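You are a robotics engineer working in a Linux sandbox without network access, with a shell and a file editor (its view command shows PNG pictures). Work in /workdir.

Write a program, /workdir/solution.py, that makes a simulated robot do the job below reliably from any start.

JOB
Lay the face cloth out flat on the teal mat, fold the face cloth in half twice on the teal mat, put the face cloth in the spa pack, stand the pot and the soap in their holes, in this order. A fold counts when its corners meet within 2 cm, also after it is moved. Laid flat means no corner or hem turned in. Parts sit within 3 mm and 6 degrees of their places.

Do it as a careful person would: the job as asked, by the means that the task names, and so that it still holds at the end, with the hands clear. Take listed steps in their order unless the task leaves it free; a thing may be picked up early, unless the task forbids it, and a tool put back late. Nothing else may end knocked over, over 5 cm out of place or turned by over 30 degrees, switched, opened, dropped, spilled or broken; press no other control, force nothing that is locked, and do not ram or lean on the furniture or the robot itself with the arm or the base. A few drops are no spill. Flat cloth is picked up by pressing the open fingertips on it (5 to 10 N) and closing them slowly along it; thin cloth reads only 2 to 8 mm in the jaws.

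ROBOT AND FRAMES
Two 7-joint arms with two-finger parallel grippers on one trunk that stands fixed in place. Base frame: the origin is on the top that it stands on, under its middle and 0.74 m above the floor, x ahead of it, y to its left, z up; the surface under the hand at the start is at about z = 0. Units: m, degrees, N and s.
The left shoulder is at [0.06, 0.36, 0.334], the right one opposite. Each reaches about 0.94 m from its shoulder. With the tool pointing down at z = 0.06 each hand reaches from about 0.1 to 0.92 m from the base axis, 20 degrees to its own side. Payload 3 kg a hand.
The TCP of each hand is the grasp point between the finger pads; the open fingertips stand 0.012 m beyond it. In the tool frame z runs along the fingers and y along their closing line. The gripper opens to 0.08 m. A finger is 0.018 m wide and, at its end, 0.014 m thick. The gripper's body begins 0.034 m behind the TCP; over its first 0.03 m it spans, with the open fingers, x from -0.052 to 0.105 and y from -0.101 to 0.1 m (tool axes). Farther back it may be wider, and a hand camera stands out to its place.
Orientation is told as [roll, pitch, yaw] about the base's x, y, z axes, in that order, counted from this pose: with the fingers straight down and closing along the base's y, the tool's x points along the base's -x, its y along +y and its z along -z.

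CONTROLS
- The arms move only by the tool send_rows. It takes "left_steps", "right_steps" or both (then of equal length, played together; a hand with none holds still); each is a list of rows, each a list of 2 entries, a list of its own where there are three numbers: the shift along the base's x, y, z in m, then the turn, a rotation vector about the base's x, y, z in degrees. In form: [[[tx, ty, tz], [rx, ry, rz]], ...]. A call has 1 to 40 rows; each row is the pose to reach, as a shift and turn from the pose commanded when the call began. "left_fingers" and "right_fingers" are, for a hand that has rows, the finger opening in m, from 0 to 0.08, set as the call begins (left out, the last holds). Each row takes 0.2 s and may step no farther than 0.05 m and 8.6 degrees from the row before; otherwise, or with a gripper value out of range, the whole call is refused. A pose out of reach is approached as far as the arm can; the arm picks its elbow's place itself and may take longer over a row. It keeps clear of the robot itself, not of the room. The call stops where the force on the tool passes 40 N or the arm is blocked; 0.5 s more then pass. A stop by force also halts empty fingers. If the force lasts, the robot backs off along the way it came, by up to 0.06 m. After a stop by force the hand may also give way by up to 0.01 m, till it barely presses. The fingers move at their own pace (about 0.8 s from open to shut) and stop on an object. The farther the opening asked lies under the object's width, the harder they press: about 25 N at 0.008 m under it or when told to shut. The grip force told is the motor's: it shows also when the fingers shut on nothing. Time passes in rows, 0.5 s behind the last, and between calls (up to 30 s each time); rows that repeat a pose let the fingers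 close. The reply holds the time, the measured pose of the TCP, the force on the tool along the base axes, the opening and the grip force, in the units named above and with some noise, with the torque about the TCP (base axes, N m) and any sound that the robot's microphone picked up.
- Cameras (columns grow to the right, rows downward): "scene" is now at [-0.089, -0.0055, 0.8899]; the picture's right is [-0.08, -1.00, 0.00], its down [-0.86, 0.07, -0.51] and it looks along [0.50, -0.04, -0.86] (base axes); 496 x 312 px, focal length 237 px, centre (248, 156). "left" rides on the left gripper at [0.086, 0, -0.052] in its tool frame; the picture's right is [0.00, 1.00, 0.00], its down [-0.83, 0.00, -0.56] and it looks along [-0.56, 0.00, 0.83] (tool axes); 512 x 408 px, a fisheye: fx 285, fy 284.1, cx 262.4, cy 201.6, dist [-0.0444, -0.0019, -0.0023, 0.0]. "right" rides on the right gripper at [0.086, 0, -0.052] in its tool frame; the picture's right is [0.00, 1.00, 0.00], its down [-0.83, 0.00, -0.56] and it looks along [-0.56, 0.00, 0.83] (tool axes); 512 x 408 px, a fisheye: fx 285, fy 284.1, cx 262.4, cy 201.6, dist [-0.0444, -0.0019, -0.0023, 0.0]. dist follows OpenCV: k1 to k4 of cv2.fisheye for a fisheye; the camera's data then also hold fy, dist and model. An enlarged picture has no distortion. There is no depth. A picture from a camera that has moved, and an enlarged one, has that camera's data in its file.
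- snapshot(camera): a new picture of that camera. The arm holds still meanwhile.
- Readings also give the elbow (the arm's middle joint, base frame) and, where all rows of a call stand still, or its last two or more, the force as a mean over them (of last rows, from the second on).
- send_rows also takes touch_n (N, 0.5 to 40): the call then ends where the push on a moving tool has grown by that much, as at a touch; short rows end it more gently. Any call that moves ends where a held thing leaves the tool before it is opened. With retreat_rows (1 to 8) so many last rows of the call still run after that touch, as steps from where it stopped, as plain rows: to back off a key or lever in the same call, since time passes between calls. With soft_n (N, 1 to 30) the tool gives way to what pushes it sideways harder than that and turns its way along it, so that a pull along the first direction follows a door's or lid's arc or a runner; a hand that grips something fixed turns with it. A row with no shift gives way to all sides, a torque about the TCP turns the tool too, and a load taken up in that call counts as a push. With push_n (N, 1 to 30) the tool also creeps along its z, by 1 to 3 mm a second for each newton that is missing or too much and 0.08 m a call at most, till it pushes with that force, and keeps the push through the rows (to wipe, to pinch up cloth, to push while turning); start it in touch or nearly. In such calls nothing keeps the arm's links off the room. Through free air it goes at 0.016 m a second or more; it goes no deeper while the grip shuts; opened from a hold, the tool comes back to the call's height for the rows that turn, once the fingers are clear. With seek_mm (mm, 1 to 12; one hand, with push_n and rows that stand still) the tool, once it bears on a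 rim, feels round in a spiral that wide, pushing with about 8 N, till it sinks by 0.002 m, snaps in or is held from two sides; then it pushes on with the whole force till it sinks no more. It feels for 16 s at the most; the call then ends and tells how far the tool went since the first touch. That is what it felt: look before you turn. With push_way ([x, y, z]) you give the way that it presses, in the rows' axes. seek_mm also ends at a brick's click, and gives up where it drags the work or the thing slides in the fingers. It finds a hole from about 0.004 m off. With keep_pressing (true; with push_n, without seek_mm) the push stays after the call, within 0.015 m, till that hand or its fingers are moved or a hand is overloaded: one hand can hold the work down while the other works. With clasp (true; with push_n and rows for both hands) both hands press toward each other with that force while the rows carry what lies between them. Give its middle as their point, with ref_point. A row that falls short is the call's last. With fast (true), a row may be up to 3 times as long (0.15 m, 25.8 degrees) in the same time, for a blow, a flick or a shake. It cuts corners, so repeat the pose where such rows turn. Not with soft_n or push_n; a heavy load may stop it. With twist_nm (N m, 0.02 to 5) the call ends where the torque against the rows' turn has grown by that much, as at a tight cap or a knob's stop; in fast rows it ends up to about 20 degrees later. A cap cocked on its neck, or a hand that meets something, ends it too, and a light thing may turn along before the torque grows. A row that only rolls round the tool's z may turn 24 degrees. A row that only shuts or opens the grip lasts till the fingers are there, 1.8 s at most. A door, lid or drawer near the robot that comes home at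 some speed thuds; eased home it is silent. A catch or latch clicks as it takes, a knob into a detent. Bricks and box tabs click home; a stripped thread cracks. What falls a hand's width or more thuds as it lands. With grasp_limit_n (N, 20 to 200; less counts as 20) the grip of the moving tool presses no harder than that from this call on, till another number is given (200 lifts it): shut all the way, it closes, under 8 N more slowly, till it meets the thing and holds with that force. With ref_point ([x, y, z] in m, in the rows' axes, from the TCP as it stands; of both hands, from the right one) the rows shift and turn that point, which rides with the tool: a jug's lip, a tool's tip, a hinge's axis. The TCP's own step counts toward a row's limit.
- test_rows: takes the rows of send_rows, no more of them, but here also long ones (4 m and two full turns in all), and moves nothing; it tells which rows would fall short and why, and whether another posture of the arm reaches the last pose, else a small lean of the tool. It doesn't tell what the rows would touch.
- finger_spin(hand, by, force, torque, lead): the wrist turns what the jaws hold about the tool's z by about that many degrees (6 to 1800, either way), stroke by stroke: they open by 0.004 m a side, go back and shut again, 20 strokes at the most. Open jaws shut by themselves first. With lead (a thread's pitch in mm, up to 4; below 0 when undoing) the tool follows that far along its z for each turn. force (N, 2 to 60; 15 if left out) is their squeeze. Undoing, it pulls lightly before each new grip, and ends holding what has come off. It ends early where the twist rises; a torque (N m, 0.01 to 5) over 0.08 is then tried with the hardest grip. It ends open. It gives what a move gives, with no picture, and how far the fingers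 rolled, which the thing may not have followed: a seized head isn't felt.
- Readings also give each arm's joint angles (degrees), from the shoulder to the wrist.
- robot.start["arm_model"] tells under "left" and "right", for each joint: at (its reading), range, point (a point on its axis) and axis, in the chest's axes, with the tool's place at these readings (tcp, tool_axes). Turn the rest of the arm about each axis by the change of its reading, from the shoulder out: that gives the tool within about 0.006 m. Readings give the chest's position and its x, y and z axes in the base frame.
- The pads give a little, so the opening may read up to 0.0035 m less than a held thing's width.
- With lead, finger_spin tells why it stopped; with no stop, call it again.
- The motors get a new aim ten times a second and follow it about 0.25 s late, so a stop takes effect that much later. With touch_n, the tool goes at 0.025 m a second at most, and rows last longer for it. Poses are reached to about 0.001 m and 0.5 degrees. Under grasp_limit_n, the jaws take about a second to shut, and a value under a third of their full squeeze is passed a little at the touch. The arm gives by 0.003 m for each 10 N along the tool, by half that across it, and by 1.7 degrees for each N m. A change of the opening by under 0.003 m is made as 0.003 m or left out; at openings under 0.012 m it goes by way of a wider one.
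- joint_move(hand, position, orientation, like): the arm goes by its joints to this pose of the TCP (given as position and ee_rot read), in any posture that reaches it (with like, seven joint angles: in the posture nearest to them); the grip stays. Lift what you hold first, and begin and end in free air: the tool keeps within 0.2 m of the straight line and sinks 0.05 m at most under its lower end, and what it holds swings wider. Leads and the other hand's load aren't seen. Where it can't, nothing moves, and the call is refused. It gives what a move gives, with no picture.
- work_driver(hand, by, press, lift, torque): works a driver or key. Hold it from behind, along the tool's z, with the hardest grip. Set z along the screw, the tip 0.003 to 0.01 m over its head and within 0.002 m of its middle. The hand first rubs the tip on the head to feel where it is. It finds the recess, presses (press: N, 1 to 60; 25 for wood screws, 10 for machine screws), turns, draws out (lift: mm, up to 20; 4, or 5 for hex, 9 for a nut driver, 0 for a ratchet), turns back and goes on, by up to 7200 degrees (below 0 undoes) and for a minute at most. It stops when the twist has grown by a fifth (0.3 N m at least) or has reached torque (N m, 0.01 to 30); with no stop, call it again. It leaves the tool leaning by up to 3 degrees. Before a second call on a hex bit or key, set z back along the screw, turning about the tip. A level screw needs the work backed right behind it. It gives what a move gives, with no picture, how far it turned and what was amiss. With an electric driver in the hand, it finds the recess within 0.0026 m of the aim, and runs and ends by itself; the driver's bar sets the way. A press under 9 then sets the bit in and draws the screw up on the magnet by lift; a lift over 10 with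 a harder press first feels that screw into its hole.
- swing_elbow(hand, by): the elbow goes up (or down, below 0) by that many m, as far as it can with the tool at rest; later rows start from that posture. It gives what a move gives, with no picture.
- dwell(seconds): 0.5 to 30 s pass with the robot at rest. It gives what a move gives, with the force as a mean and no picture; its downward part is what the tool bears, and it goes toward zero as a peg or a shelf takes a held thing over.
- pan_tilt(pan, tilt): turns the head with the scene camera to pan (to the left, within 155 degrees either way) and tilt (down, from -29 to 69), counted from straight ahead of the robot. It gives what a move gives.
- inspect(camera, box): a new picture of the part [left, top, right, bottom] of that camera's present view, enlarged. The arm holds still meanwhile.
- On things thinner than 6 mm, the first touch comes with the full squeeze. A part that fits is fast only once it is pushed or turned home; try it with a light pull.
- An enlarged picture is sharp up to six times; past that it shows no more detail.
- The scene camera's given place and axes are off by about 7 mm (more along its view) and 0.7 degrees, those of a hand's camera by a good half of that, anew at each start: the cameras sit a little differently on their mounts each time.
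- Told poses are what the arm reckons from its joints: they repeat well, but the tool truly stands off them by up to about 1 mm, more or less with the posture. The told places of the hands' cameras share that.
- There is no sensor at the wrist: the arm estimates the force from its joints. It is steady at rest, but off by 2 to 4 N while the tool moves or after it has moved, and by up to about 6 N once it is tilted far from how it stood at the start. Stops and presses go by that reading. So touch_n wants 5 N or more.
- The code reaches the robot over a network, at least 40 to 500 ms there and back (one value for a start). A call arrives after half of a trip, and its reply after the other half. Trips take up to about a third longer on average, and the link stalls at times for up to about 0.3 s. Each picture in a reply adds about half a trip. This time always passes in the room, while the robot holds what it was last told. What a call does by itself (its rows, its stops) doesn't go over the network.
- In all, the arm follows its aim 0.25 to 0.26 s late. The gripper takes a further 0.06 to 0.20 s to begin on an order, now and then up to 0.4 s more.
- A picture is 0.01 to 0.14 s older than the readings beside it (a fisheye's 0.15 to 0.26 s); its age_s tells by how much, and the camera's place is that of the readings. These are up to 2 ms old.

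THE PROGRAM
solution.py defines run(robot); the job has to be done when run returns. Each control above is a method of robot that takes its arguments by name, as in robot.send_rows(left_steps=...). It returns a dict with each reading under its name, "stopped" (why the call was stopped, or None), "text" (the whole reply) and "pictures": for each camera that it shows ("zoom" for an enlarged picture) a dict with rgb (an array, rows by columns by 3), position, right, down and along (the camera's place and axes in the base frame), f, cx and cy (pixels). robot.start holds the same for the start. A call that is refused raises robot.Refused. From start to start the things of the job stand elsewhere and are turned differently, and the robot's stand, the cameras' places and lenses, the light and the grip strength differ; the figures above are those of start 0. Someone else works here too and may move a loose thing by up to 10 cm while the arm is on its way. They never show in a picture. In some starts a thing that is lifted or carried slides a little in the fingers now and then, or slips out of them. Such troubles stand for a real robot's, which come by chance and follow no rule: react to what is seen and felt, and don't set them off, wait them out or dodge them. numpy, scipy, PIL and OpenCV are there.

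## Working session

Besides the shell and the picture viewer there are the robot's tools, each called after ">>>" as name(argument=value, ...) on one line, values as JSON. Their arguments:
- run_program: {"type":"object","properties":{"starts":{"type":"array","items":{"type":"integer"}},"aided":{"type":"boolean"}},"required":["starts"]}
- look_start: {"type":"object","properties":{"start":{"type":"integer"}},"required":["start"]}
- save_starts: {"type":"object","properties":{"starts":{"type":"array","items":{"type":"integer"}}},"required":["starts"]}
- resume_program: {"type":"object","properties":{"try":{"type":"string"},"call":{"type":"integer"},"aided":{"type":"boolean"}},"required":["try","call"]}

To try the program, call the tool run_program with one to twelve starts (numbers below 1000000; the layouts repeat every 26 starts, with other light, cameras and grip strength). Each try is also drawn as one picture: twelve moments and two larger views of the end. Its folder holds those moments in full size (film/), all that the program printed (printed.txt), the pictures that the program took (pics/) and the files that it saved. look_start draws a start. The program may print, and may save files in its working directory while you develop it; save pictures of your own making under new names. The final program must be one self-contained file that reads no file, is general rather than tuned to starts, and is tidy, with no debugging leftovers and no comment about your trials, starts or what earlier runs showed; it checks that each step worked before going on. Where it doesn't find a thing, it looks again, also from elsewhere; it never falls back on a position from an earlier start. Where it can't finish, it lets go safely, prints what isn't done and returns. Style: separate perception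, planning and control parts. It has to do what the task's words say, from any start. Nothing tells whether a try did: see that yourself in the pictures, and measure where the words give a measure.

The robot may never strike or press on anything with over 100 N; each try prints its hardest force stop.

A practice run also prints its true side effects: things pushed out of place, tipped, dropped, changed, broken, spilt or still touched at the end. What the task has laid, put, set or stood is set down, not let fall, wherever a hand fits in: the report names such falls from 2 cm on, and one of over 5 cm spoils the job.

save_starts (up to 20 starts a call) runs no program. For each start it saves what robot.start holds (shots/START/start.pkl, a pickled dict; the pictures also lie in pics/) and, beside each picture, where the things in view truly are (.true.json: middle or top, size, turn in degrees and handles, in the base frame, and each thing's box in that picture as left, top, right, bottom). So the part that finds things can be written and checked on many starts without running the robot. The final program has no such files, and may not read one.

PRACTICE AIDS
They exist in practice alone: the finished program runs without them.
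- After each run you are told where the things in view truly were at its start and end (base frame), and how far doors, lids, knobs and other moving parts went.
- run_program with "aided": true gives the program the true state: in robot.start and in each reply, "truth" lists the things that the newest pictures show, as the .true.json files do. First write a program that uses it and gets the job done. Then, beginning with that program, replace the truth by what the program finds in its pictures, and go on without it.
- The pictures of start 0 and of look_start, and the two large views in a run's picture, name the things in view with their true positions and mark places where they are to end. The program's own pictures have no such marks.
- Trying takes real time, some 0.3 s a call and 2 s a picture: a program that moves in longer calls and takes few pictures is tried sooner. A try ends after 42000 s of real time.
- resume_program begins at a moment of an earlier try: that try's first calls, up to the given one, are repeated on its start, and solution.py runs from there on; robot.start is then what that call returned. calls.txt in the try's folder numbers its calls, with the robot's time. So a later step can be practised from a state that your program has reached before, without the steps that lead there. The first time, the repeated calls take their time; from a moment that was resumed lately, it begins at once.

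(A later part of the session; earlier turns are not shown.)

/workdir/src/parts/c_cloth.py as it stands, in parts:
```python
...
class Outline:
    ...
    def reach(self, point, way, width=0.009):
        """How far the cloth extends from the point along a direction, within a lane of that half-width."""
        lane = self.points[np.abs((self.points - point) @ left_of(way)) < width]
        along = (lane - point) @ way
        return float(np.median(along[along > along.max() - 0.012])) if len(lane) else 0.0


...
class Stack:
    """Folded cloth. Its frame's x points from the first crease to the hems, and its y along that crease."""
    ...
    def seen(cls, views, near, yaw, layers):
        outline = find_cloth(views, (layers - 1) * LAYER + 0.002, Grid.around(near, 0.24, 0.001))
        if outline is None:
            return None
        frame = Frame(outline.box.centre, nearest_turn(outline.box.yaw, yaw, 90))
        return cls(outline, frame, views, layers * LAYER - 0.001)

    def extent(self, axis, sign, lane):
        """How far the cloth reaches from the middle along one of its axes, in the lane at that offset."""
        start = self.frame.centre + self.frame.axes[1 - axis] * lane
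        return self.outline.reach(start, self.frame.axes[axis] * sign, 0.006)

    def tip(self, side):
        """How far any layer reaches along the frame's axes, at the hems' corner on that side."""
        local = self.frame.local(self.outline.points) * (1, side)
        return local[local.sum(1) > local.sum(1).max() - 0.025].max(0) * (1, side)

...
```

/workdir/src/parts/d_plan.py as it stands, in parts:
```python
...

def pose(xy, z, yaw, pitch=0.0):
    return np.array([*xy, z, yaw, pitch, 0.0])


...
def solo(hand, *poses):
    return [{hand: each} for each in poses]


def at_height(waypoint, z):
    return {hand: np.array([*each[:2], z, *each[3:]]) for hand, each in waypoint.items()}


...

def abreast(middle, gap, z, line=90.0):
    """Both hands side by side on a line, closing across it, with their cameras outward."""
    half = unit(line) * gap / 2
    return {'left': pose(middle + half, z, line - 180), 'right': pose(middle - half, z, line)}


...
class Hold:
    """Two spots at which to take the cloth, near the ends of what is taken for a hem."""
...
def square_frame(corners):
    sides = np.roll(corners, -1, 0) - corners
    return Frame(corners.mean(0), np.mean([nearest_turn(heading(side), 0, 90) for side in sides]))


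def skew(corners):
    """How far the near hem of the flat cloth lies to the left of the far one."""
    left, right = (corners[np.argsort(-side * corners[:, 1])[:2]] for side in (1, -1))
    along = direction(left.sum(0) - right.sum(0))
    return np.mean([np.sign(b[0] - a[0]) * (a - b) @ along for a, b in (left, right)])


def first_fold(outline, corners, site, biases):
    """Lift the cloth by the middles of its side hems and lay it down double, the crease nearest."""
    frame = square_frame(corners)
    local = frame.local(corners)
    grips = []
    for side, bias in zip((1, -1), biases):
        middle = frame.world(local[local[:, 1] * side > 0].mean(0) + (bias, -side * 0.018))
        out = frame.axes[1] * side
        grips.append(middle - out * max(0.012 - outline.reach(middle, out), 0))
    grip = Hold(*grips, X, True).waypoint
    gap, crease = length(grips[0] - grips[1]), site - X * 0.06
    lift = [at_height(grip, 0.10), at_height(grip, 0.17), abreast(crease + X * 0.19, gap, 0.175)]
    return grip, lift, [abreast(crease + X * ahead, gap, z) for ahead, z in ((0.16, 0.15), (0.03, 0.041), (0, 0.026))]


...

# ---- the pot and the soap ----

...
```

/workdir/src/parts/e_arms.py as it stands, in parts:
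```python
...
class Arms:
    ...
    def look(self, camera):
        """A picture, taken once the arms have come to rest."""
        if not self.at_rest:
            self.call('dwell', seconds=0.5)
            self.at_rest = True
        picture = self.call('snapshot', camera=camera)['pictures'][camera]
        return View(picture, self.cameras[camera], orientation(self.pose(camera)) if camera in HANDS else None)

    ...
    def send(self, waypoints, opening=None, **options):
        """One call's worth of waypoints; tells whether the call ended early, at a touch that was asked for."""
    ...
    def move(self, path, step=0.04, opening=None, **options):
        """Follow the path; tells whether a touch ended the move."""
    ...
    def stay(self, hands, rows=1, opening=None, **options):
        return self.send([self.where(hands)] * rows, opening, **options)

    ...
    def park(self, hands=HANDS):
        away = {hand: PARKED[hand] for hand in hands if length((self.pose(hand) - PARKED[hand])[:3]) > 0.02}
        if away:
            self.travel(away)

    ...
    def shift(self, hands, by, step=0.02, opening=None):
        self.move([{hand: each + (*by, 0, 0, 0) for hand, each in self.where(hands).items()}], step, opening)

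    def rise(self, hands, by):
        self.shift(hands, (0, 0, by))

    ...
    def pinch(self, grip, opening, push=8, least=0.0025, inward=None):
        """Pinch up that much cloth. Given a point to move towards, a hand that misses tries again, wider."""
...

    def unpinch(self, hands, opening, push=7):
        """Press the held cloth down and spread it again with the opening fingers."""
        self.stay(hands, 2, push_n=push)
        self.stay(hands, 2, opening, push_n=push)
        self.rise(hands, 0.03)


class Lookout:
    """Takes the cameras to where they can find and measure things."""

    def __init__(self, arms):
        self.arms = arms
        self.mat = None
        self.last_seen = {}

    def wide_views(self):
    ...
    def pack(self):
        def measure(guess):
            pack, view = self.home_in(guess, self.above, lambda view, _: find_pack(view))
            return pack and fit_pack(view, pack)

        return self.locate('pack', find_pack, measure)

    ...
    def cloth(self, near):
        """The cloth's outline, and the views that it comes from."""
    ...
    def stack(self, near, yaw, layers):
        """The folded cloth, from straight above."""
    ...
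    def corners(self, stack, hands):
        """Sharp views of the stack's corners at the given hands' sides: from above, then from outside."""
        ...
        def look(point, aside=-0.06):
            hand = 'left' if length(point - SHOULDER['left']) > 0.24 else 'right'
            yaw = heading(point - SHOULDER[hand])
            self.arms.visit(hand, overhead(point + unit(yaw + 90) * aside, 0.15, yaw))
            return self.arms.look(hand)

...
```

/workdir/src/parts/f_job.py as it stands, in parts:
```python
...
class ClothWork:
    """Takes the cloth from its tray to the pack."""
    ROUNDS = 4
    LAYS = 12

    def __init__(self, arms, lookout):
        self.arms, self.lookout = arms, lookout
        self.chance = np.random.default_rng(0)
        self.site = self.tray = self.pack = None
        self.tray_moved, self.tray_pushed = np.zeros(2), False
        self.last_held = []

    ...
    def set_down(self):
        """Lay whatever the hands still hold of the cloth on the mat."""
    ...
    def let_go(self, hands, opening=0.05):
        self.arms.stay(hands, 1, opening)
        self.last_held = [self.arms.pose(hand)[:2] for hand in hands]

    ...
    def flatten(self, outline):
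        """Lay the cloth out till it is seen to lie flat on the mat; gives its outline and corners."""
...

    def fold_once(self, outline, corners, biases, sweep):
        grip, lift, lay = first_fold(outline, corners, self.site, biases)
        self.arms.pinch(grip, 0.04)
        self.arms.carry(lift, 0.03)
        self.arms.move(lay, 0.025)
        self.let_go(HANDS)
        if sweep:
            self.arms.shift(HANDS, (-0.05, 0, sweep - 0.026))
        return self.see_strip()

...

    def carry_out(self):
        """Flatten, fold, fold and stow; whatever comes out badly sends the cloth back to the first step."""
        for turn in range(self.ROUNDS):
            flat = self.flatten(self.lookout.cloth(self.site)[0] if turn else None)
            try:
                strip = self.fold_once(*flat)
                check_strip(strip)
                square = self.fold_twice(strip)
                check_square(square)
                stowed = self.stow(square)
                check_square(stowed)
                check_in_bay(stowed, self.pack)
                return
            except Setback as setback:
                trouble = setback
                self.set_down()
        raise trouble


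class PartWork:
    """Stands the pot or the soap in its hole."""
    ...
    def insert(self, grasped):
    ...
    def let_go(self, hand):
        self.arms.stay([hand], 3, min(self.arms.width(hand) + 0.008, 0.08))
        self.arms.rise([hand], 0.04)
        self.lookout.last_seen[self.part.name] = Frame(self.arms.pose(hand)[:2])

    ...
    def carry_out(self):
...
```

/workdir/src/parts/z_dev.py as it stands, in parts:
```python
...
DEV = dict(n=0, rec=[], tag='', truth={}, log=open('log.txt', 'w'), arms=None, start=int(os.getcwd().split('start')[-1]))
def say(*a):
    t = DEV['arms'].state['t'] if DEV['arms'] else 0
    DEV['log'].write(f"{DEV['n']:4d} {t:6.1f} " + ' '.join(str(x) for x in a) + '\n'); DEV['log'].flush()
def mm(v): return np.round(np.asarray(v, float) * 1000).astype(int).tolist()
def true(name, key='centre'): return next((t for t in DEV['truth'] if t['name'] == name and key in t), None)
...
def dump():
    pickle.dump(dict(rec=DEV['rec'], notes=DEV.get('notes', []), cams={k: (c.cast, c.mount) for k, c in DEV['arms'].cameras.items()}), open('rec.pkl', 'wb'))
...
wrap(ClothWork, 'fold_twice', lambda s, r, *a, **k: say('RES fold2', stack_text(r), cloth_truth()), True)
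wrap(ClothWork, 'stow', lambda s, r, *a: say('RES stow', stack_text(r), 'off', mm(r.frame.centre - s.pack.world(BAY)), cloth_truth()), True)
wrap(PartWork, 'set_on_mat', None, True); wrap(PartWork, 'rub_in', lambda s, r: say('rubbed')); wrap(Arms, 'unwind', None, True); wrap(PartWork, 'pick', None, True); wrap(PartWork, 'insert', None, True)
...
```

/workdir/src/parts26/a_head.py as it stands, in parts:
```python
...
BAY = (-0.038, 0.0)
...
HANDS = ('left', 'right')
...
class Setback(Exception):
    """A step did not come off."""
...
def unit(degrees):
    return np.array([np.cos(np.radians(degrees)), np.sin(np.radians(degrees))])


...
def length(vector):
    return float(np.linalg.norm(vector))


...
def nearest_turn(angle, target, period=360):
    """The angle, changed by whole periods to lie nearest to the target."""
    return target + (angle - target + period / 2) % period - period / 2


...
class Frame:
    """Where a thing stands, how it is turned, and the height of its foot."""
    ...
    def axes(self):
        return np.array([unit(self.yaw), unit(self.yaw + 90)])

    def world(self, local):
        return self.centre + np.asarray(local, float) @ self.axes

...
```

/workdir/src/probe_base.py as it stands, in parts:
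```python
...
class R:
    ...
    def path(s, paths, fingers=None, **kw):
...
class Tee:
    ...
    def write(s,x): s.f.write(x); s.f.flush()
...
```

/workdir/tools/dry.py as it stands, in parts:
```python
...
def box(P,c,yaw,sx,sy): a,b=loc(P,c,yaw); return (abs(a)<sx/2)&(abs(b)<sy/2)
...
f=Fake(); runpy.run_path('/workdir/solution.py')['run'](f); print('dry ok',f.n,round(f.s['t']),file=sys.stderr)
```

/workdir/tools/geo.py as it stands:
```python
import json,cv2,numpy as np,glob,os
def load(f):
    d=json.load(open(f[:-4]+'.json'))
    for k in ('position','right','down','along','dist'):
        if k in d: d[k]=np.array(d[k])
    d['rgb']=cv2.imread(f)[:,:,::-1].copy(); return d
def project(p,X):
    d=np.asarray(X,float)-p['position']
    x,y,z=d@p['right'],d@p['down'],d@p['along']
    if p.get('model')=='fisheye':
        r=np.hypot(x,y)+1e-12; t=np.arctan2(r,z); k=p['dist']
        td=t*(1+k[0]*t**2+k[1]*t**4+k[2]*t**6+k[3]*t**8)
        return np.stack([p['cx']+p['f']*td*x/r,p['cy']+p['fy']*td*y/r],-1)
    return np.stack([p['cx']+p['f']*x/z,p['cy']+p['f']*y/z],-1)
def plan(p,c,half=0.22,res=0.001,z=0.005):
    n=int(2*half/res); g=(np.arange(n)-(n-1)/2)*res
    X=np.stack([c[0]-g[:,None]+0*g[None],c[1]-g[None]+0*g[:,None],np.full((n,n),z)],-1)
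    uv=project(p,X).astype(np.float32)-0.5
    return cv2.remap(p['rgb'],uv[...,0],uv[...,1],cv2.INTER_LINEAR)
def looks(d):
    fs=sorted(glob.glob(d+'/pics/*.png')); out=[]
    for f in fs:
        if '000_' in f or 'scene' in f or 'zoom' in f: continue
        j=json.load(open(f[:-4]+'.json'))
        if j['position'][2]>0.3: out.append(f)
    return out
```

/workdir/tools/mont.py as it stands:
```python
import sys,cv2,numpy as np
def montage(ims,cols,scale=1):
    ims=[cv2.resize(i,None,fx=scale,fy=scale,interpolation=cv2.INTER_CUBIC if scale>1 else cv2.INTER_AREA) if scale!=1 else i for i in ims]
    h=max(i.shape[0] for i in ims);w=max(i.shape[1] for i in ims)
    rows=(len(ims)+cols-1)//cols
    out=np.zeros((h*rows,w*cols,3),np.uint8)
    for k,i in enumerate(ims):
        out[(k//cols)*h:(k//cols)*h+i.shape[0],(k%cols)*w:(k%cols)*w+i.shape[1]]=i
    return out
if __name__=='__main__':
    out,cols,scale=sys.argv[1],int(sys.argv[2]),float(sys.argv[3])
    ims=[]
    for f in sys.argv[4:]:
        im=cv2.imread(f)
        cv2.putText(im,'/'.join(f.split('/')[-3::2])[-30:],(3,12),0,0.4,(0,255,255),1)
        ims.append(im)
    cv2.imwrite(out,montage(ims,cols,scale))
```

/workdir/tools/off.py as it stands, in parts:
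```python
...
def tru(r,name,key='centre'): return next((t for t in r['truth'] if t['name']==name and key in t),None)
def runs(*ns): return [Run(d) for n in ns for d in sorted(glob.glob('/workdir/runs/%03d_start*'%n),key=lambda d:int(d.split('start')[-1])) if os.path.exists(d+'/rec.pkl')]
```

View /workdir/view/m.png

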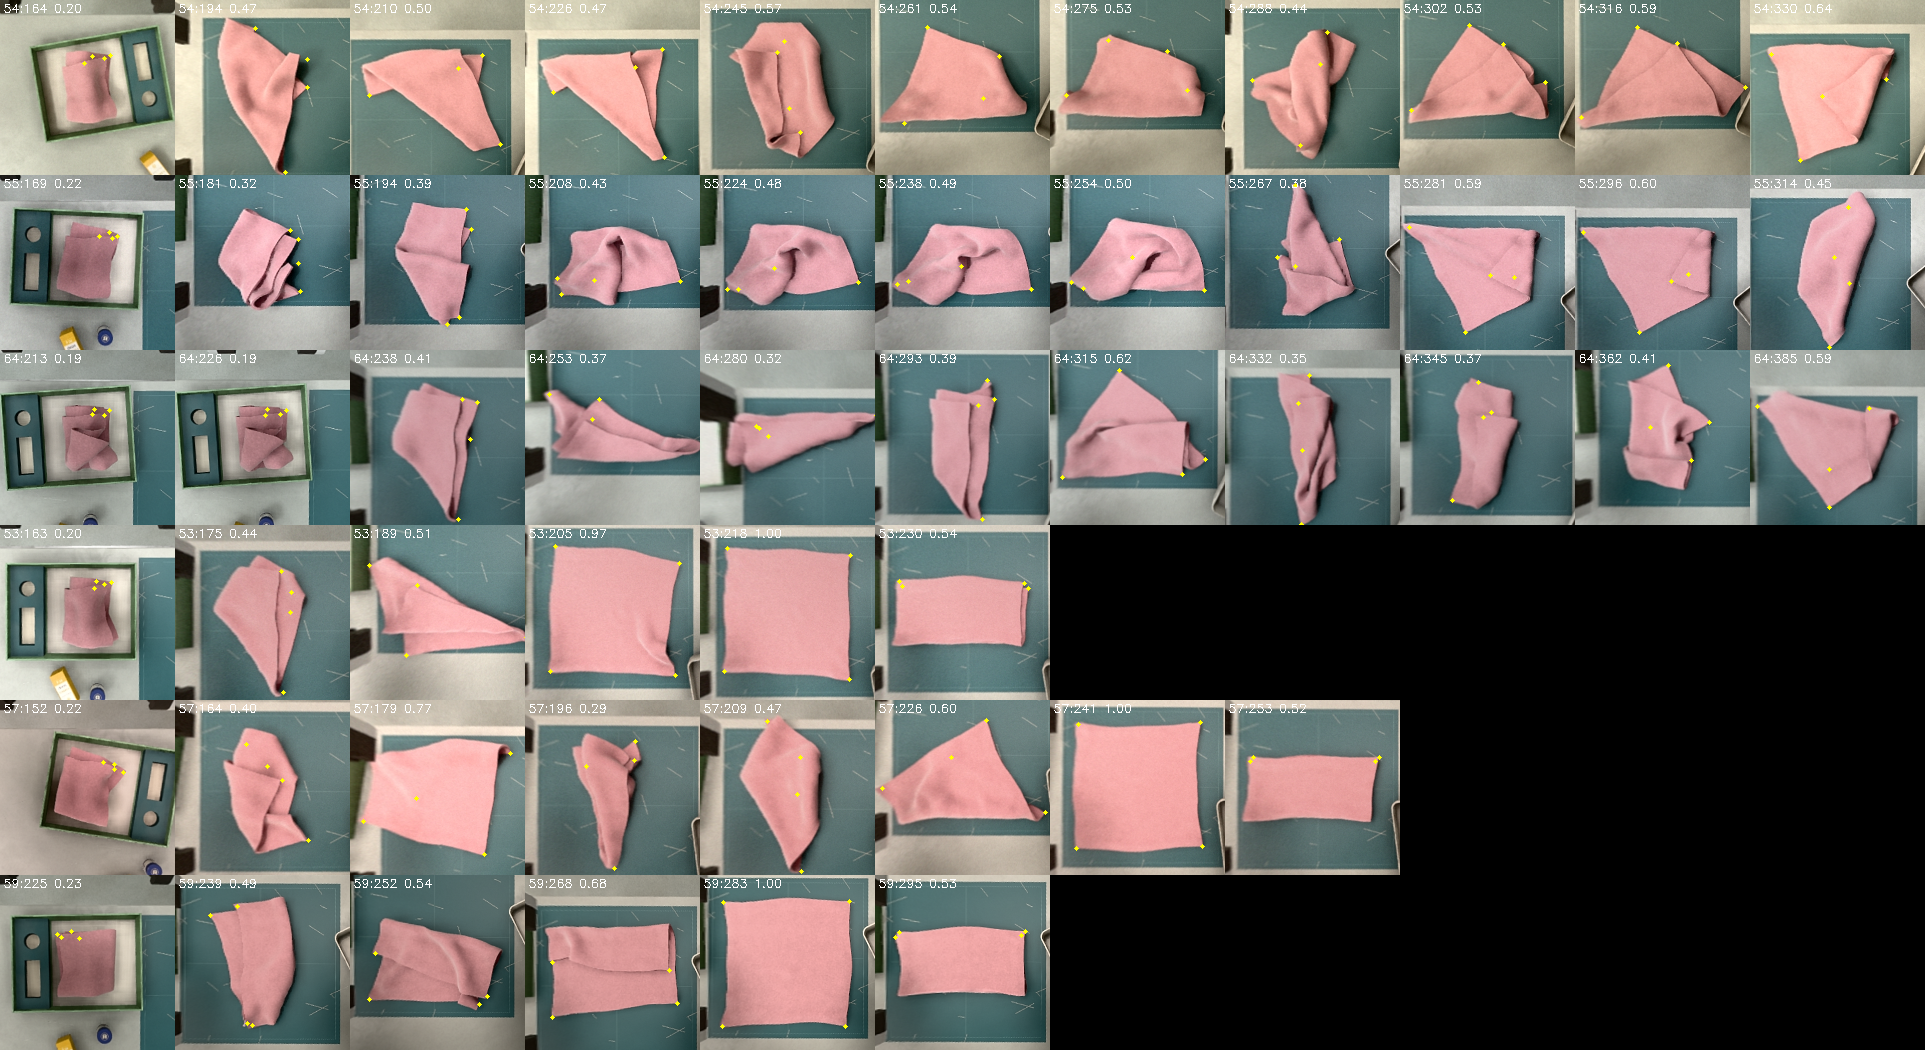

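```bash
cd /workdir; cat > /tmp/pw.py <<'E'
import sys,re; sys.path.insert(0,'/workdir/tools')
from off import *
out=[]
for R in runs(22,23,24,25,26,27):
    L=[l for l in R.log if l[:4].strip().isdigit()]; last=None; mode=None; cur=None
    for l in L:
        n=int(l[:4])
        if 'cloth area' in l:
            r=[r for r in R.rec if r['n']<=n and r['control']=='snapshot'][-1]; t=tru(r,'face cloth')
            if cur and t: out.append(cur+[t['lies_open'],R.start,n])
            last=t; cur=None
        elif '>>' in l:
            m=l.split('>> ')[1].strip()
            if m!='drape': mode=m
        elif ' pinch ' in l and last and mode in('lay_again','draw_out'):
            P=re.findall(r'([lr]) \[(-?\d+), (-?\d+), (-?\d+)\] w([\d.]+)',l); C=np.array(last['own_corners'])*1000; h=[]
            for _,x,y,z,w in P:
                d=np.linalg.norm(C[:,:2]-(int(x),int(y)),axis=1); h.append((float(w),int(z),int(d.min()),int(d.argmin()),int((d<45).sum())))
            cur=[mode,last['lies_open'],h]
import pickle; pickle.dump(out,open('/tmp/pw.pkl','wb'))
H=[h for o in out if o[1]<0.9 for h in o[2]]
for lo,hi in((0,4),(4,5),(5,6),(6,7),(7,8),(8,9),(9,11),(11,30)):
    s=[h for h in H if lo<=h[0]<hi]; print(lo,hi,len(s),'one true corner',sum(h[4]==1 and h[2]<40 for h in s),'several',sum(h[4]>1 for h in s),'z',np.bincount([min(h[1],30) for h in s],minlength=31)[13:].tolist())
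for mode in('lay_again','draw_out'):
  for k in (0,1,2):
    s=[o for o in out if o[0]==mode and o[1]<0.8 and sum(h[0]>=7 for h in o[2])==k]
    if s: print(mode,'thick hands',k,len(s),'gain %.2f'%np.mean([o[3]-o[1] for o in s]),'after',sorted(round(o[3],2) for o in s))
E
python3 /tmp/pw.py
```

```text
0 4 99 one true corner 66 several 15 z [0, 0, 7, 44, 8, 10, 3, 2, 6, 1, 1, 2, 3, 0, 2, 2, 1, 7]
4 5 117 one true corner 75 several 14 z [0, 0, 1, 55, 16, 10, 10, 6, 8, 1, 2, 1, 1, 1, 1, 0, 0, 4]
5 6 59 one true corner 29 several 6 z [0, 0, 2, 16, 12, 7, 4, 5, 0, 4, 1, 0, 0, 2, 0, 1, 2, 3]
6 7 75 one true corner 27 several 10 z [0, 0, 0, 14, 6, 20, 18, 2, 2, 2, 0, 3, 0, 3, 0, 2, 1, 2]
7 8 56 one true corner 29 several 4 z [0, 0, 1, 14, 6, 7, 12, 4, 2, 1, 2, 0, 3, 1, 0, 2, 0, 1]
8 9 30 one true corner 8 several 6 z [0, 0, 0, 2, 2, 4, 8, 4, 3, 3, 2, 0, 1, 0, 0, 0, 0, 1]
9 11 24 one true corner 7 several 2 z [0, 0, 0, 3, 2, 5, 3, 3, 2, 1, 3, 1, 0, 0, 0, 1, 0, 0]
11 30 3 one true corner 1 several 0 z [0, 0, 1, 1, 0, 0, 0, 0, 1, 0, 0, 0, 0, 0, 0, 0, 0, 0]
lay_again thick hands 0 95 gain 0.17 after [0.29, 0.34, 0.35, 0.36, 0.37, 0.41, 0.42, 0.42, 0.42, 0.44, 0.44, 0.44, 0.44, 0.44, 0.47, 0.48, 0.48, 0.49, 0.49, 0.5, 0.51, 0.53, 0.53, 0.54, 0.54, 0.54, 0.55, 0.57, 0.57, 0.58, 0.59, 0.6, 0.61, 0.61, 0.62, 0.63, 0.66, 0.67, 0.67, 0.68, 0.68, 0.7, 0.7, 0.71, 0.74, 0.75, 0.76, 0.77, 0.77, 0.77, 0.78, 0.79, 0.79, 0.79, 0.8, 0.81, 0.84, 0.87, 0.91, 0.92, 0.92, 0.97, 0.98, 0.99, 0.99, 1.0, 1.0, 1.0, 1.0, 1.0, 1.0, 1.0, 1.0, 1.0, 1.0, 1.0, 1.0, 1.0, 1.0, 1.0, 1.0, 1.0, 1.0, 1.0, 1.0, 1.0, 1.0, 1.0, 1.0, 1.0, 1.0, 1.0, 1.0, 1.0, 1.0]
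lay_again thick hands 1 72 gain 0.20 after [0.32, 0.37, 0.37, 0.41, 0.43, 0.43, 0.44, 0.44, 0.45, 0.46, 0.48, 0.49, 0.49, 0.5, 0.51, 0.51, 0.51, 0.51, 0.51, 0.53, 0.54, 0.55, 0.56, 0.59, 0.59, 0.6, 0.62, 0.62, 0.62, 0.64, 0.66, 0.66, 0.67, 0.68, 0.68, 0.68, 0.69, 0.7, 0.71, 0.74, 0.76, 0.77, 0.77, 0.77, 0.78, 0.8, 0.81, 0.81, 0.82, 0.82, 0.83, 0.85, 0.85, 0.85, 0.86, 0.86, 0.94, 0.96, 0.97, 1.0, 1.0, 1.0, 1.0, 1.0, 1.0, 1.0, 1.0, 1.0, 1.0, 1.0, 1.0, 1.0]
lay_again thick hands 2 12 gain 0.05 after [0.37, 0.37, 0.38, 0.4, 0.53, 0.6, 0.62, 0.67, 0.67, 0.72, 0.76, 0.87]
draw_out thick hands 0 48 gain 0.12 after [0.22, 0.27, 0.27, 0.29, 0.29, 0.3, 0.31, 0.32, 0.33, 0.33, 0.34, 0.35, 0.35, 0.35, 0.35, 0.36, 0.36, 0.37, 0.37, 0.38, 0.38, 0.39, 0.39, 0.4, 0.4, 0.41, 0.41, 0.41, 0.41, 0.42, 0.43, 0.44, 0.44, 0.44, 0.44, 0.45, 0.45, 0.46, 0.46, 0.47, 0.47, 0.48, 0.49, 0.54, 0.55, 0.57, 0.58, 0.58]
draw_out thick hands 1 9 gain 0.08 after [0.29, 0.32, 0.33, 0.34, 0.38, 0.39, 0.42, 0.42, 0.43]
```

```bash
cd /workdir; cp -r src/parts src/parts27; python3 - <<'E'
p='/workdir/src/parts/d_plan.py'; s=open(p).read()
s=s.replace('''def pose(xy, z, yaw, pitch=0.0):
    return np.array([*xy, z, yaw, pitch, 0.0])''','''def pose(xy, z, yaw, pitch=0.0, roll=0.0):
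    return np.array([*xy, z, yaw, pitch, roll])''')
s=s.replace('''def abreast(middle, gap, z, line=90.0):
    """Both hands side by side on a line, closing across it, with their cameras outward."""
    half = unit(line) * gap / 2
    return {'left': pose(middle + half, z, line - 180), 'right': pose(middle - half, z, line)}''','''def abreast(middle, gap, z, line=90.0, lean=0.0):
    """Both hands side by side on a line, closing across it, with their cameras outward; they may point ahead."""
    half = unit(line) * gap / 2
    return {'left': pose(middle + half, z, line - 180, roll=lean), 'right': pose(middle - half, z, line, roll=-lean)}''')
a=s.index('def first_fold'); b=s.index('# ---- the pot and the soap')
s=s[:a]+'''def first_fold(outline, corners, site, biases, lean):
    """Lift the cloth by the middles of its side hems and lay it down double, the crease nearest.

    The hands lean as the hems touch down, so that the half that is to lie below hangs a little lower."""
    frame = square_frame(corners)
    local = frame.local(corners)
    grips = []
    for side, bias in zip((1, -1), biases):
        middle = frame.world(local[local[:, 1] * side > 0].mean(0) + (bias, -side * 0.018))
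        out = frame.axes[1] * side
        grips.append(middle - out * max(0.012 - outline.reach(middle, out), 0))
    grip = Hold(*grips, X, True).waypoint
    gap, crease = length(grips[0] - grips[1]), site - X * 0.06
    stations = ((0.19, 0.175, lean), (0.16, 0.15, lean), (0.11, 0.108, lean), (0.03, 0.041, 0), (0, 0.026, 0))
    hung, *lay = [abreast(crease + X * (ahead - 0.0002 * tilt), gap, z - 0.0001 * tilt, lean=tilt) for ahead, z, tilt in stations]
    return grip, [at_height(grip, 0.10), at_height(grip, 0.17), hung], lay


def second_fold(strip, side, opening, back=0.06, over=0.004, short=0.015, drift=0.006):
    """Take both layers at that end of the strip and turn them over onto its other end."""
    inset = over + opening / 2
    start = strip.frame.world(strip.tip(side) - (back, side * inset))
    end = strip.frame.world(strip.tip(-side) + (drift - back, side * (inset + opening / 2 + short)))
    arc = ((0, 0), (0.03, 0.04), (0.25, 0.09), (0.5, 0.11), (0.75, 0.095), (0.95, 0.06), (1, 0.045))
    grip, *path = solo('left', *[pose(start + (end - start) * share, z, strip.frame.yaw) for share, z in arc])
    return grip, path


def brushing_path(strip, side):
    """A stroke just above the turned-over half, towards its corner, that lays down whatever still stands up."""
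    return solo('left', *[pose(strip.frame.world(strip.tip(-side) + (-0.025, side * back)), z, strip.frame.yaw)
                          for back, z in ((0.10, 0.085), (0.10, 0.053), (0.06, 0.045), (0.0, 0.041))])


def stowing(square, side, pack, along, inset, slew):
    """Take all layers beside the second crease, which is on that side, and draw them in over the pack's far wall."""
    frame, crease = square.frame, square.extent(1, side, 0)
    start, yaw = frame.world((along, side * (crease - inset))), frame.yaw - 90 * (1 + side)
    yaw = nearest_turn(yaw, -90, 180)
    peeled = start - frame.axes[1] * side * 0.06
    bay = Frame(pack.world(BAY), nearest_turn(pack.yaw, 0, 90))
    more = 0.042 - inset
    stations = ((0.138, 1, 0.175), (0.138, 1, 0.122 + more), (0.09, 1, 0.105 + more / 2), (0.045, 1, 0.08),
                (-more / 2, 0.4, 0.055 - min(more, 0) * 0.7), (inset - 0.066 + min(more, 0) * 0.5, 0, 0.04 - min(more, 0) * 0.7),
                (inset - 0.066, 0, 0.033), (inset - 0.078, 0, 0.033))
    over, *draw, release = [pose(bay.world((x, side * (along * 0.5 + slew * share))), z, bay.yaw - 90) for x, share, z in stations]
    grip, *carry = solo('left', pose(start, 0, yaw), pose(start + (peeled - start) / 6, 0.06, yaw), pose(peeled, 0.12, yaw),
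                        pose(peeled, 0.175, yaw), over)
    return grip, carry, solo('left', *draw), release[:2] - draw[-1][:2], bay.yaw + side * 90


'''+s[b:]
open(p,'w').write(s)

p='/workdir/src/parts/e_arms.py'; s=open(p).read()
a=s.index('    def unpinch'); b=s.index('class Lookout')
s=s[:a]+'''    def unpinch(self, hand, opening, shift, push=7):
        """Press the held cloth down and spread it again with the opening fingers, moving on by the shift."""
        self.stay([hand], 1, push_n=push)
        here = self.pose(hand)
        self.send(solo(hand, *[here + (*shift * share, 0, 0, 0, 0) for share in (0, 0.33, 0.67, 1, 1)]), opening, push_n=push)
        self.rise([hand], 0.04)


'''+s[b:]
open(p,'w').write(s)

p='/workdir/src/parts/f_job.py'; s=open(p).read()
a=s.index('    def fold_once'); b=s.index('    def carry_out(self):\n        """Flatten')
s=s[:a]+'''    def fold_once(self, outline, corners, biases, lean):
        grip, lift, lay = first_fold(outline, corners, self.site, biases, lean)
        self.arms.pinch(grip, 0.04)
        self.arms.carry(lift, 0.03)
        self.arms.move(lay, 0.025)
        self.let_go(HANDS)
        self.arms.shift(HANDS, (-0.05, 0, 0.002))
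        return self.see_strip()

    def see_strip(self):
        outline, views = self.lookout.cloth(self.site)
        return Stack.seen(views, outline.box.centre, 0, 2)

    def fold_twice(self, strip, side, **kw):
        grip, path = second_fold(strip, side, 0.052, **kw)
        self.arms.park(['right'])
        self.arms.pinch(grip, 0.052, 10, least=0.0075)
        self.arms.move(path, 0.02)
        self.let_go(['left'], 0.07)
        self.brush(strip, side)
        return self.lookout.stack(strip.frame.world((0, -side * 0.075)), strip.frame.yaw, 4)

    def brush(self, strip, side):
        self.arms.rise(['left'], 0.045)
        self.arms.move(brushing_path(strip, side), 0.02, 0.01)

    def stow(self, square, side, along, inset, slew):
        grip, carry, draw, release, yaw = stowing(square, side, self.pack, along, inset, slew)
        self.arms.pinch(grip, 0.08, 12, least=0.012)
        self.arms.carry(carry, 0.035)
        self.arms.move(draw, 0.015)
        self.arms.unpinch('left', 0.06, release)
        return self.lookout.stack(self.pack.world(BAY), yaw, 5)

'''+s[b:]
s=s.replace('LAYS = 12','LAYS = 25')
open(p,'w').write(s)
E
cat > src/x31.py <<'E'


# ---- experiment 31 ----
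ClothWork.LAYS = 9
def own():
    t = true('face cloth')
    if not t: raise Setback('no truth')
    return np.array(t['own_corners'])
def log_square(tag, frame, side):
    q = own()[DEV['layers']]; d = (q[:, :2] - q[1, :2]) @ frame.axes.T; S = max(length(a - b) for a in d for b in d)
    say('LAY %-6s top %2d x %s u %s z %s S %d' % (tag, true('face cloth')['top_z'] * 1000, mm(d[:, 0]), mm(-d[:, 1] * side), mm(q[:, 2]), round(S * 1000)))
    return S
_brush = ClothWork.brush
def x_brush(self, strip, side):
    if not DEV['brush']: return
    self.arms.rise(['left'], 0.045); self.arms.look('left')
    if true('face cloth'): log_square('before', strip.frame, side)
    self.arms.move(brushing_path(strip, side), 0.02, 0.01)
ClothWork.brush = x_brush
def x_carry_out(self):
    n, A, LO = min(DEV['start'] % 26, 11), self.arms, self.lookout; turn = -1; rng = np.random.default_rng(DEV['start'])
    combos = [(a, i) for a in (0.0, 0.015, 0.03, 0.045) for i in (0.036, 0.046, 0.058)]; count = 0
    while A.state['t'] < 440 and turn < 5:
        turn += 1; k = n + turn * 5
        try:
            flat = self.flatten(LO.cloth(self.site)[0] if turn else None)
            c = own(); d = c[:, :2] - c[:, :2].mean(0); f = lambda a, b: int(np.argmax(d @ (a, b)))
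            order = DEV['order'] = [f(-1, -1), f(1, -1), f(1, 1), f(-1, 1)]; name = ''.join(map(str, order))
            side = 1 if skew(flat[1]) > -0.0025 else -1
            biases = (-0.003, 0.0035); lean = (35, 55, 70)[k % 3]
            say('VAR fold1', name, 'skew seen', mm(skew(flat[1])), 'true', mm(skew(c[:, :2])), 'lean', lean)
            strip = self.fold_once(*flat, biases[::side], lean)
            br, tr, tl, bl = own()[order][:, :2]; M = strip.frame.axes; e = {1: M @ (bl - tl), -1: M @ (br - tr)}
            say('STR %s lean %d top %2d side %d moving %s still %s' % (name, lean, true('face cloth')['top_z'] * 1000, side, mm(e[side] * (1, side)), mm(e[-side] * (1, side))))
            if strip.outline.size[0] < 0.28 or max(map(length, e.values())) > 0.05: raise Setback('strip spoilt')
            DEV['layers'] = order[::side]; DEV['brush'] = (k // 3) % 3 != 2; say('VAR fold2 brush', DEV['brush'])
            square = self.fold_twice(strip, side); S = log_square('turned', square.frame, side)
            LO.corners(square, {'left': -side})
            for rep in range(12):
                if S > 0.04 or A.state['t'] > 600 or (rep == 3 and A.state['t'] < 400): break
                along, inset = combos[(n + count * 5) % 12]; slew = 0.025 * rng.integers(2); count += 1
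                if rep == 0:
                    self.pack = LO.pack(); square = LO.stack(square.frame.centre, square.frame.yaw, 4)
                say('VAR stow rep', rep, 'along', mm(along), 'inset', mm(inset), 'slew', mm(slew), 'side', side)
                square = self.stow(square, side, along, inset, slew); S = log_square('stowed', square.frame, side); LO.corners(square, {'left': -side})
        except Setback:
            self.set_down()
ClothWork.carry_out = x_carry_out
PartWork.carry_out = lambda self: None
E
sed -i 's/r.frame.centre - s.pack.world(BAY)), cloth_truth/r.frame.centre - s.pack.world(BAY)), "yaw %.0f" % (nearest_turn(r.frame.yaw - s.pack.yaw, 0, 90)), tr("spa pack"), cloth_truth/' src/parts/z_dev.py
tools/build.sh src/parts/z_dev.py src/x31.py; sed -n 70,110p tools/dry.py; python3 tools/dry.py 78 | tail -3; grep -E "ERROR|SETB|VAR|LAY|STR" /tmp/dry_start78/log.txt | head -30
```

```text
1801 solution.py
                    n=next((n for n in('pot','soap') if np.linalg.norm(getattr(s,n)[0]-p0[:2])<.01),'cloth'); s.held[h]=n
                    s.s[h+'_width']={'pot':.0336,'soap':.0326}.get(n) or {'strip':.009 if s.last>.045 else .004,'square':.016 if s.last>.065 else .009}.get(s.cloth[0],.004); s.w=dict(getattr(s,'w',{}),**{h:s.s[h+'_width']}); s.at=p0
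            for a,b in R:
                b=Rot.from_rotvec(b,degrees=True); assert np.linalg.norm(a-p)<=0.05 and np.degrees((b*q.inv()).magnitude())<=8.6,(a,p); p,q=np.array(a),b
            p1=p+p0
            if 'touch_n' in k and h not in s.held:
                for n,ht in(('pot',.032),('soap',.027)):
                    t=getattr(s,n)
                    if s.s[h+'_width']<.01 and np.linalg.norm(t[0]-p1[:2])<.01 and p1[2]<t[2]+ht+.012: p1[2]=t[2]+ht+.012; s.s['stopped']='touch'
            if abs(p0[2]-.028)<.002 and abs(p1[2]-.028)<.002 and len(R)>2 and h not in s.held and f is None and np.linalg.norm(p)>.005: s.tray[0]=s.tray[0]+np.array(R[-2][0][:2])-R[0][0][:2]
            assert p1[2]>0.008,p1
            s.s[h+'_position']=list(p1); e=(q*Rot.from_euler('xyz',s.s[h+'_ee_rot'],degrees=True)).as_euler('xyz',degrees=True); s.s[h+'_ee_rot']=list(e)
            if s.held.get(h) in('pot','soap'):
                setattr(s,s.held[h],[p1[:2],e[2]+90,max(p1[2]-.0275,0)])
                if rng.random()<FAIL/2: getattr(s,s.held.pop(h))[2]=0; s.s[h+'_width']=0; s.s['stopped']='the held thing left the tool'
            elif h in s.held and rng.random()<FAIL/8: s.held.pop(h); s.s[h+'_width']=0; s.s['stopped']='the held thing left the tool'; s.cloth=['curl',s.mat[0],20]
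        for h,n,p0 in rel[:1]:
            if n!='cloth': getattr(s,n)[2]=.008 if box(p0[:2],*s.pack[:2],.28,.21) else 0; continue
            c=s.cloth; site=np.array([.5,s.mat[0][1]+.005])
            if np.linalg.norm(p0-s.at)<.01 or (len(rel)==2 and c[0]=='strip' and np.linalg.norm(p0[:2]-s.at[:2])<.3 and p0[2]<.03): continue
            if c[0]=='square' and s.w[h]<.012: s.cloth=['strip',site+[.015,0],0] if abs(p0[1]-site[1])>.085 and p0[2]<.026 else c; continue
            if c[0]=='square' and p0[1]<s.mat[0][1]+.19 and p0[2]<.035: s.cloth=['square',p0[:2],0]; continue
            if len(rel)==2: s.cloth=['curl',site,0] if c[0]=='tray' else ['strip',site+[.015,0],0] if c[0]=='flat' and p0[2]<.03 else ['flat',site,2]
            elif c[0]=='strip' and p0[2]<.048: s.cloth=['square',c[1]-[0,.075],0]
            elif c[0]=='square' and p0[1]>s.mat[0][1]+.19: s.cloth=['square',s.pack[0]-U(s.pack[1])*.038,s.pack[1]-90]
            else: s.cloth=['curl',site,35]
        assert len(L)==1; s.s['t']+=0.2*L.pop()+0.7
        return s.s
    def __getattr__(s,n):
        assert n in('pan_tilt','dwell','swing_elbow','joint_move'),n
        return lambda **k: s.s
os.makedirs('/tmp/dry_start'+st,exist_ok=True); os.chdir('/tmp/dry_start'+st)
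f=Fake(); runpy.run_path('/workdir/solution.py')['run'](f); print('dry ok',f.n,round(f.s['t']),file=sys.stderr)
  72   99.5 VAR fold1 0123 skew seen 1 true 0 lean 35
  84  115.6 STR 0123 lean 35 top 20 side 1 moving [-10, 2] still [-10, 2]
  84  115.6 VAR fold2 brush True
  94  131.4 LAY before top 20 x [-10, 0, 0, -10] u [0, 0, 20, 0] z [5, 5, 5, 5] S 22
  99  140.2 LAY turned top 20 x [-10, 0, 0, -10] u [0, 0, 20, 0] z [5, 5, 5, 5] S 22
 114  152.8 VAR stow rep 0 along 0 inset 36 slew 25 side 1
 127  175.0 LAY stowed top 20 x [-1, 0, -20, -1] u [-10, 0, 2, -10] z [5, 5, 5, 5] S 22
 135  177.4 VAR stow rep 1 along 15 inset 58 slew 0 side 1
 148  199.0 LAY stowed top 20 x [-1, 0, -20, -1] u [-10, 0, 2, -10] z [5, 5, 5, 5] S 22
 156  201.4 VAR stow rep 2 along 45 inset 46 slew 0 side 1
 169  223.0 LAY stowed top 20 x [-1, 0, -20, -1] u [-10, 0, 2, -10] z [5, 5, 5, 5] S 22
 339  463.5 SETBACK the cloth does not lie flatdry ok 304 493
```

```bash
cd /workdir; python3 - <<'E'
p='/workdir/src/parts/d_plan.py'; s=open(p).read()
s=s.replace("    yaw = nearest_turn(yaw, -90, 180)\n","")
s=s.replace("(0.138, 1, 0.122 + more), (0.09, 1, 0.105 + more / 2), (0.045, 1, 0.08),","(0.138, 1, 0.125 + more + along * 0.3), (0.09, 1, 0.108 + more / 2), (0.045, 1, 0.083),").replace("0.4, 0.055 - min","0.4, 0.058 - min").replace("0, 0.04 - min","0, 0.043 - min")
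open(p,'w').write(s)
E
sed -i 's/lean = (35, 55, 70)/lean = (30, 45, 60)/' src/x31.py; tools/build.sh src/parts/z_dev.py src/x31.py; python3 tools/dry.py 79 | tail -3; grep -E "ERROR|SETB|VAR" /tmp/dry_start79/log.txt | head
```

```text
1800 solution.py
  64   79.3 VAR fold1 0123 skew seen 0 true 0 lean 45
  76   96.0 VAR fold2 brush True
 106  133.2 VAR stow rep 0 along 0 inset 46 slew 0 side 1
 127  157.8 VAR stow rep 1 along 30 inset 36 slew 25 side 1
 148  182.2 VAR stow rep 2 along 45 inset 58 slew 25 side 1
 331  448.1 SETBACK the cloth does not lie flat
dry ok 287 451
```

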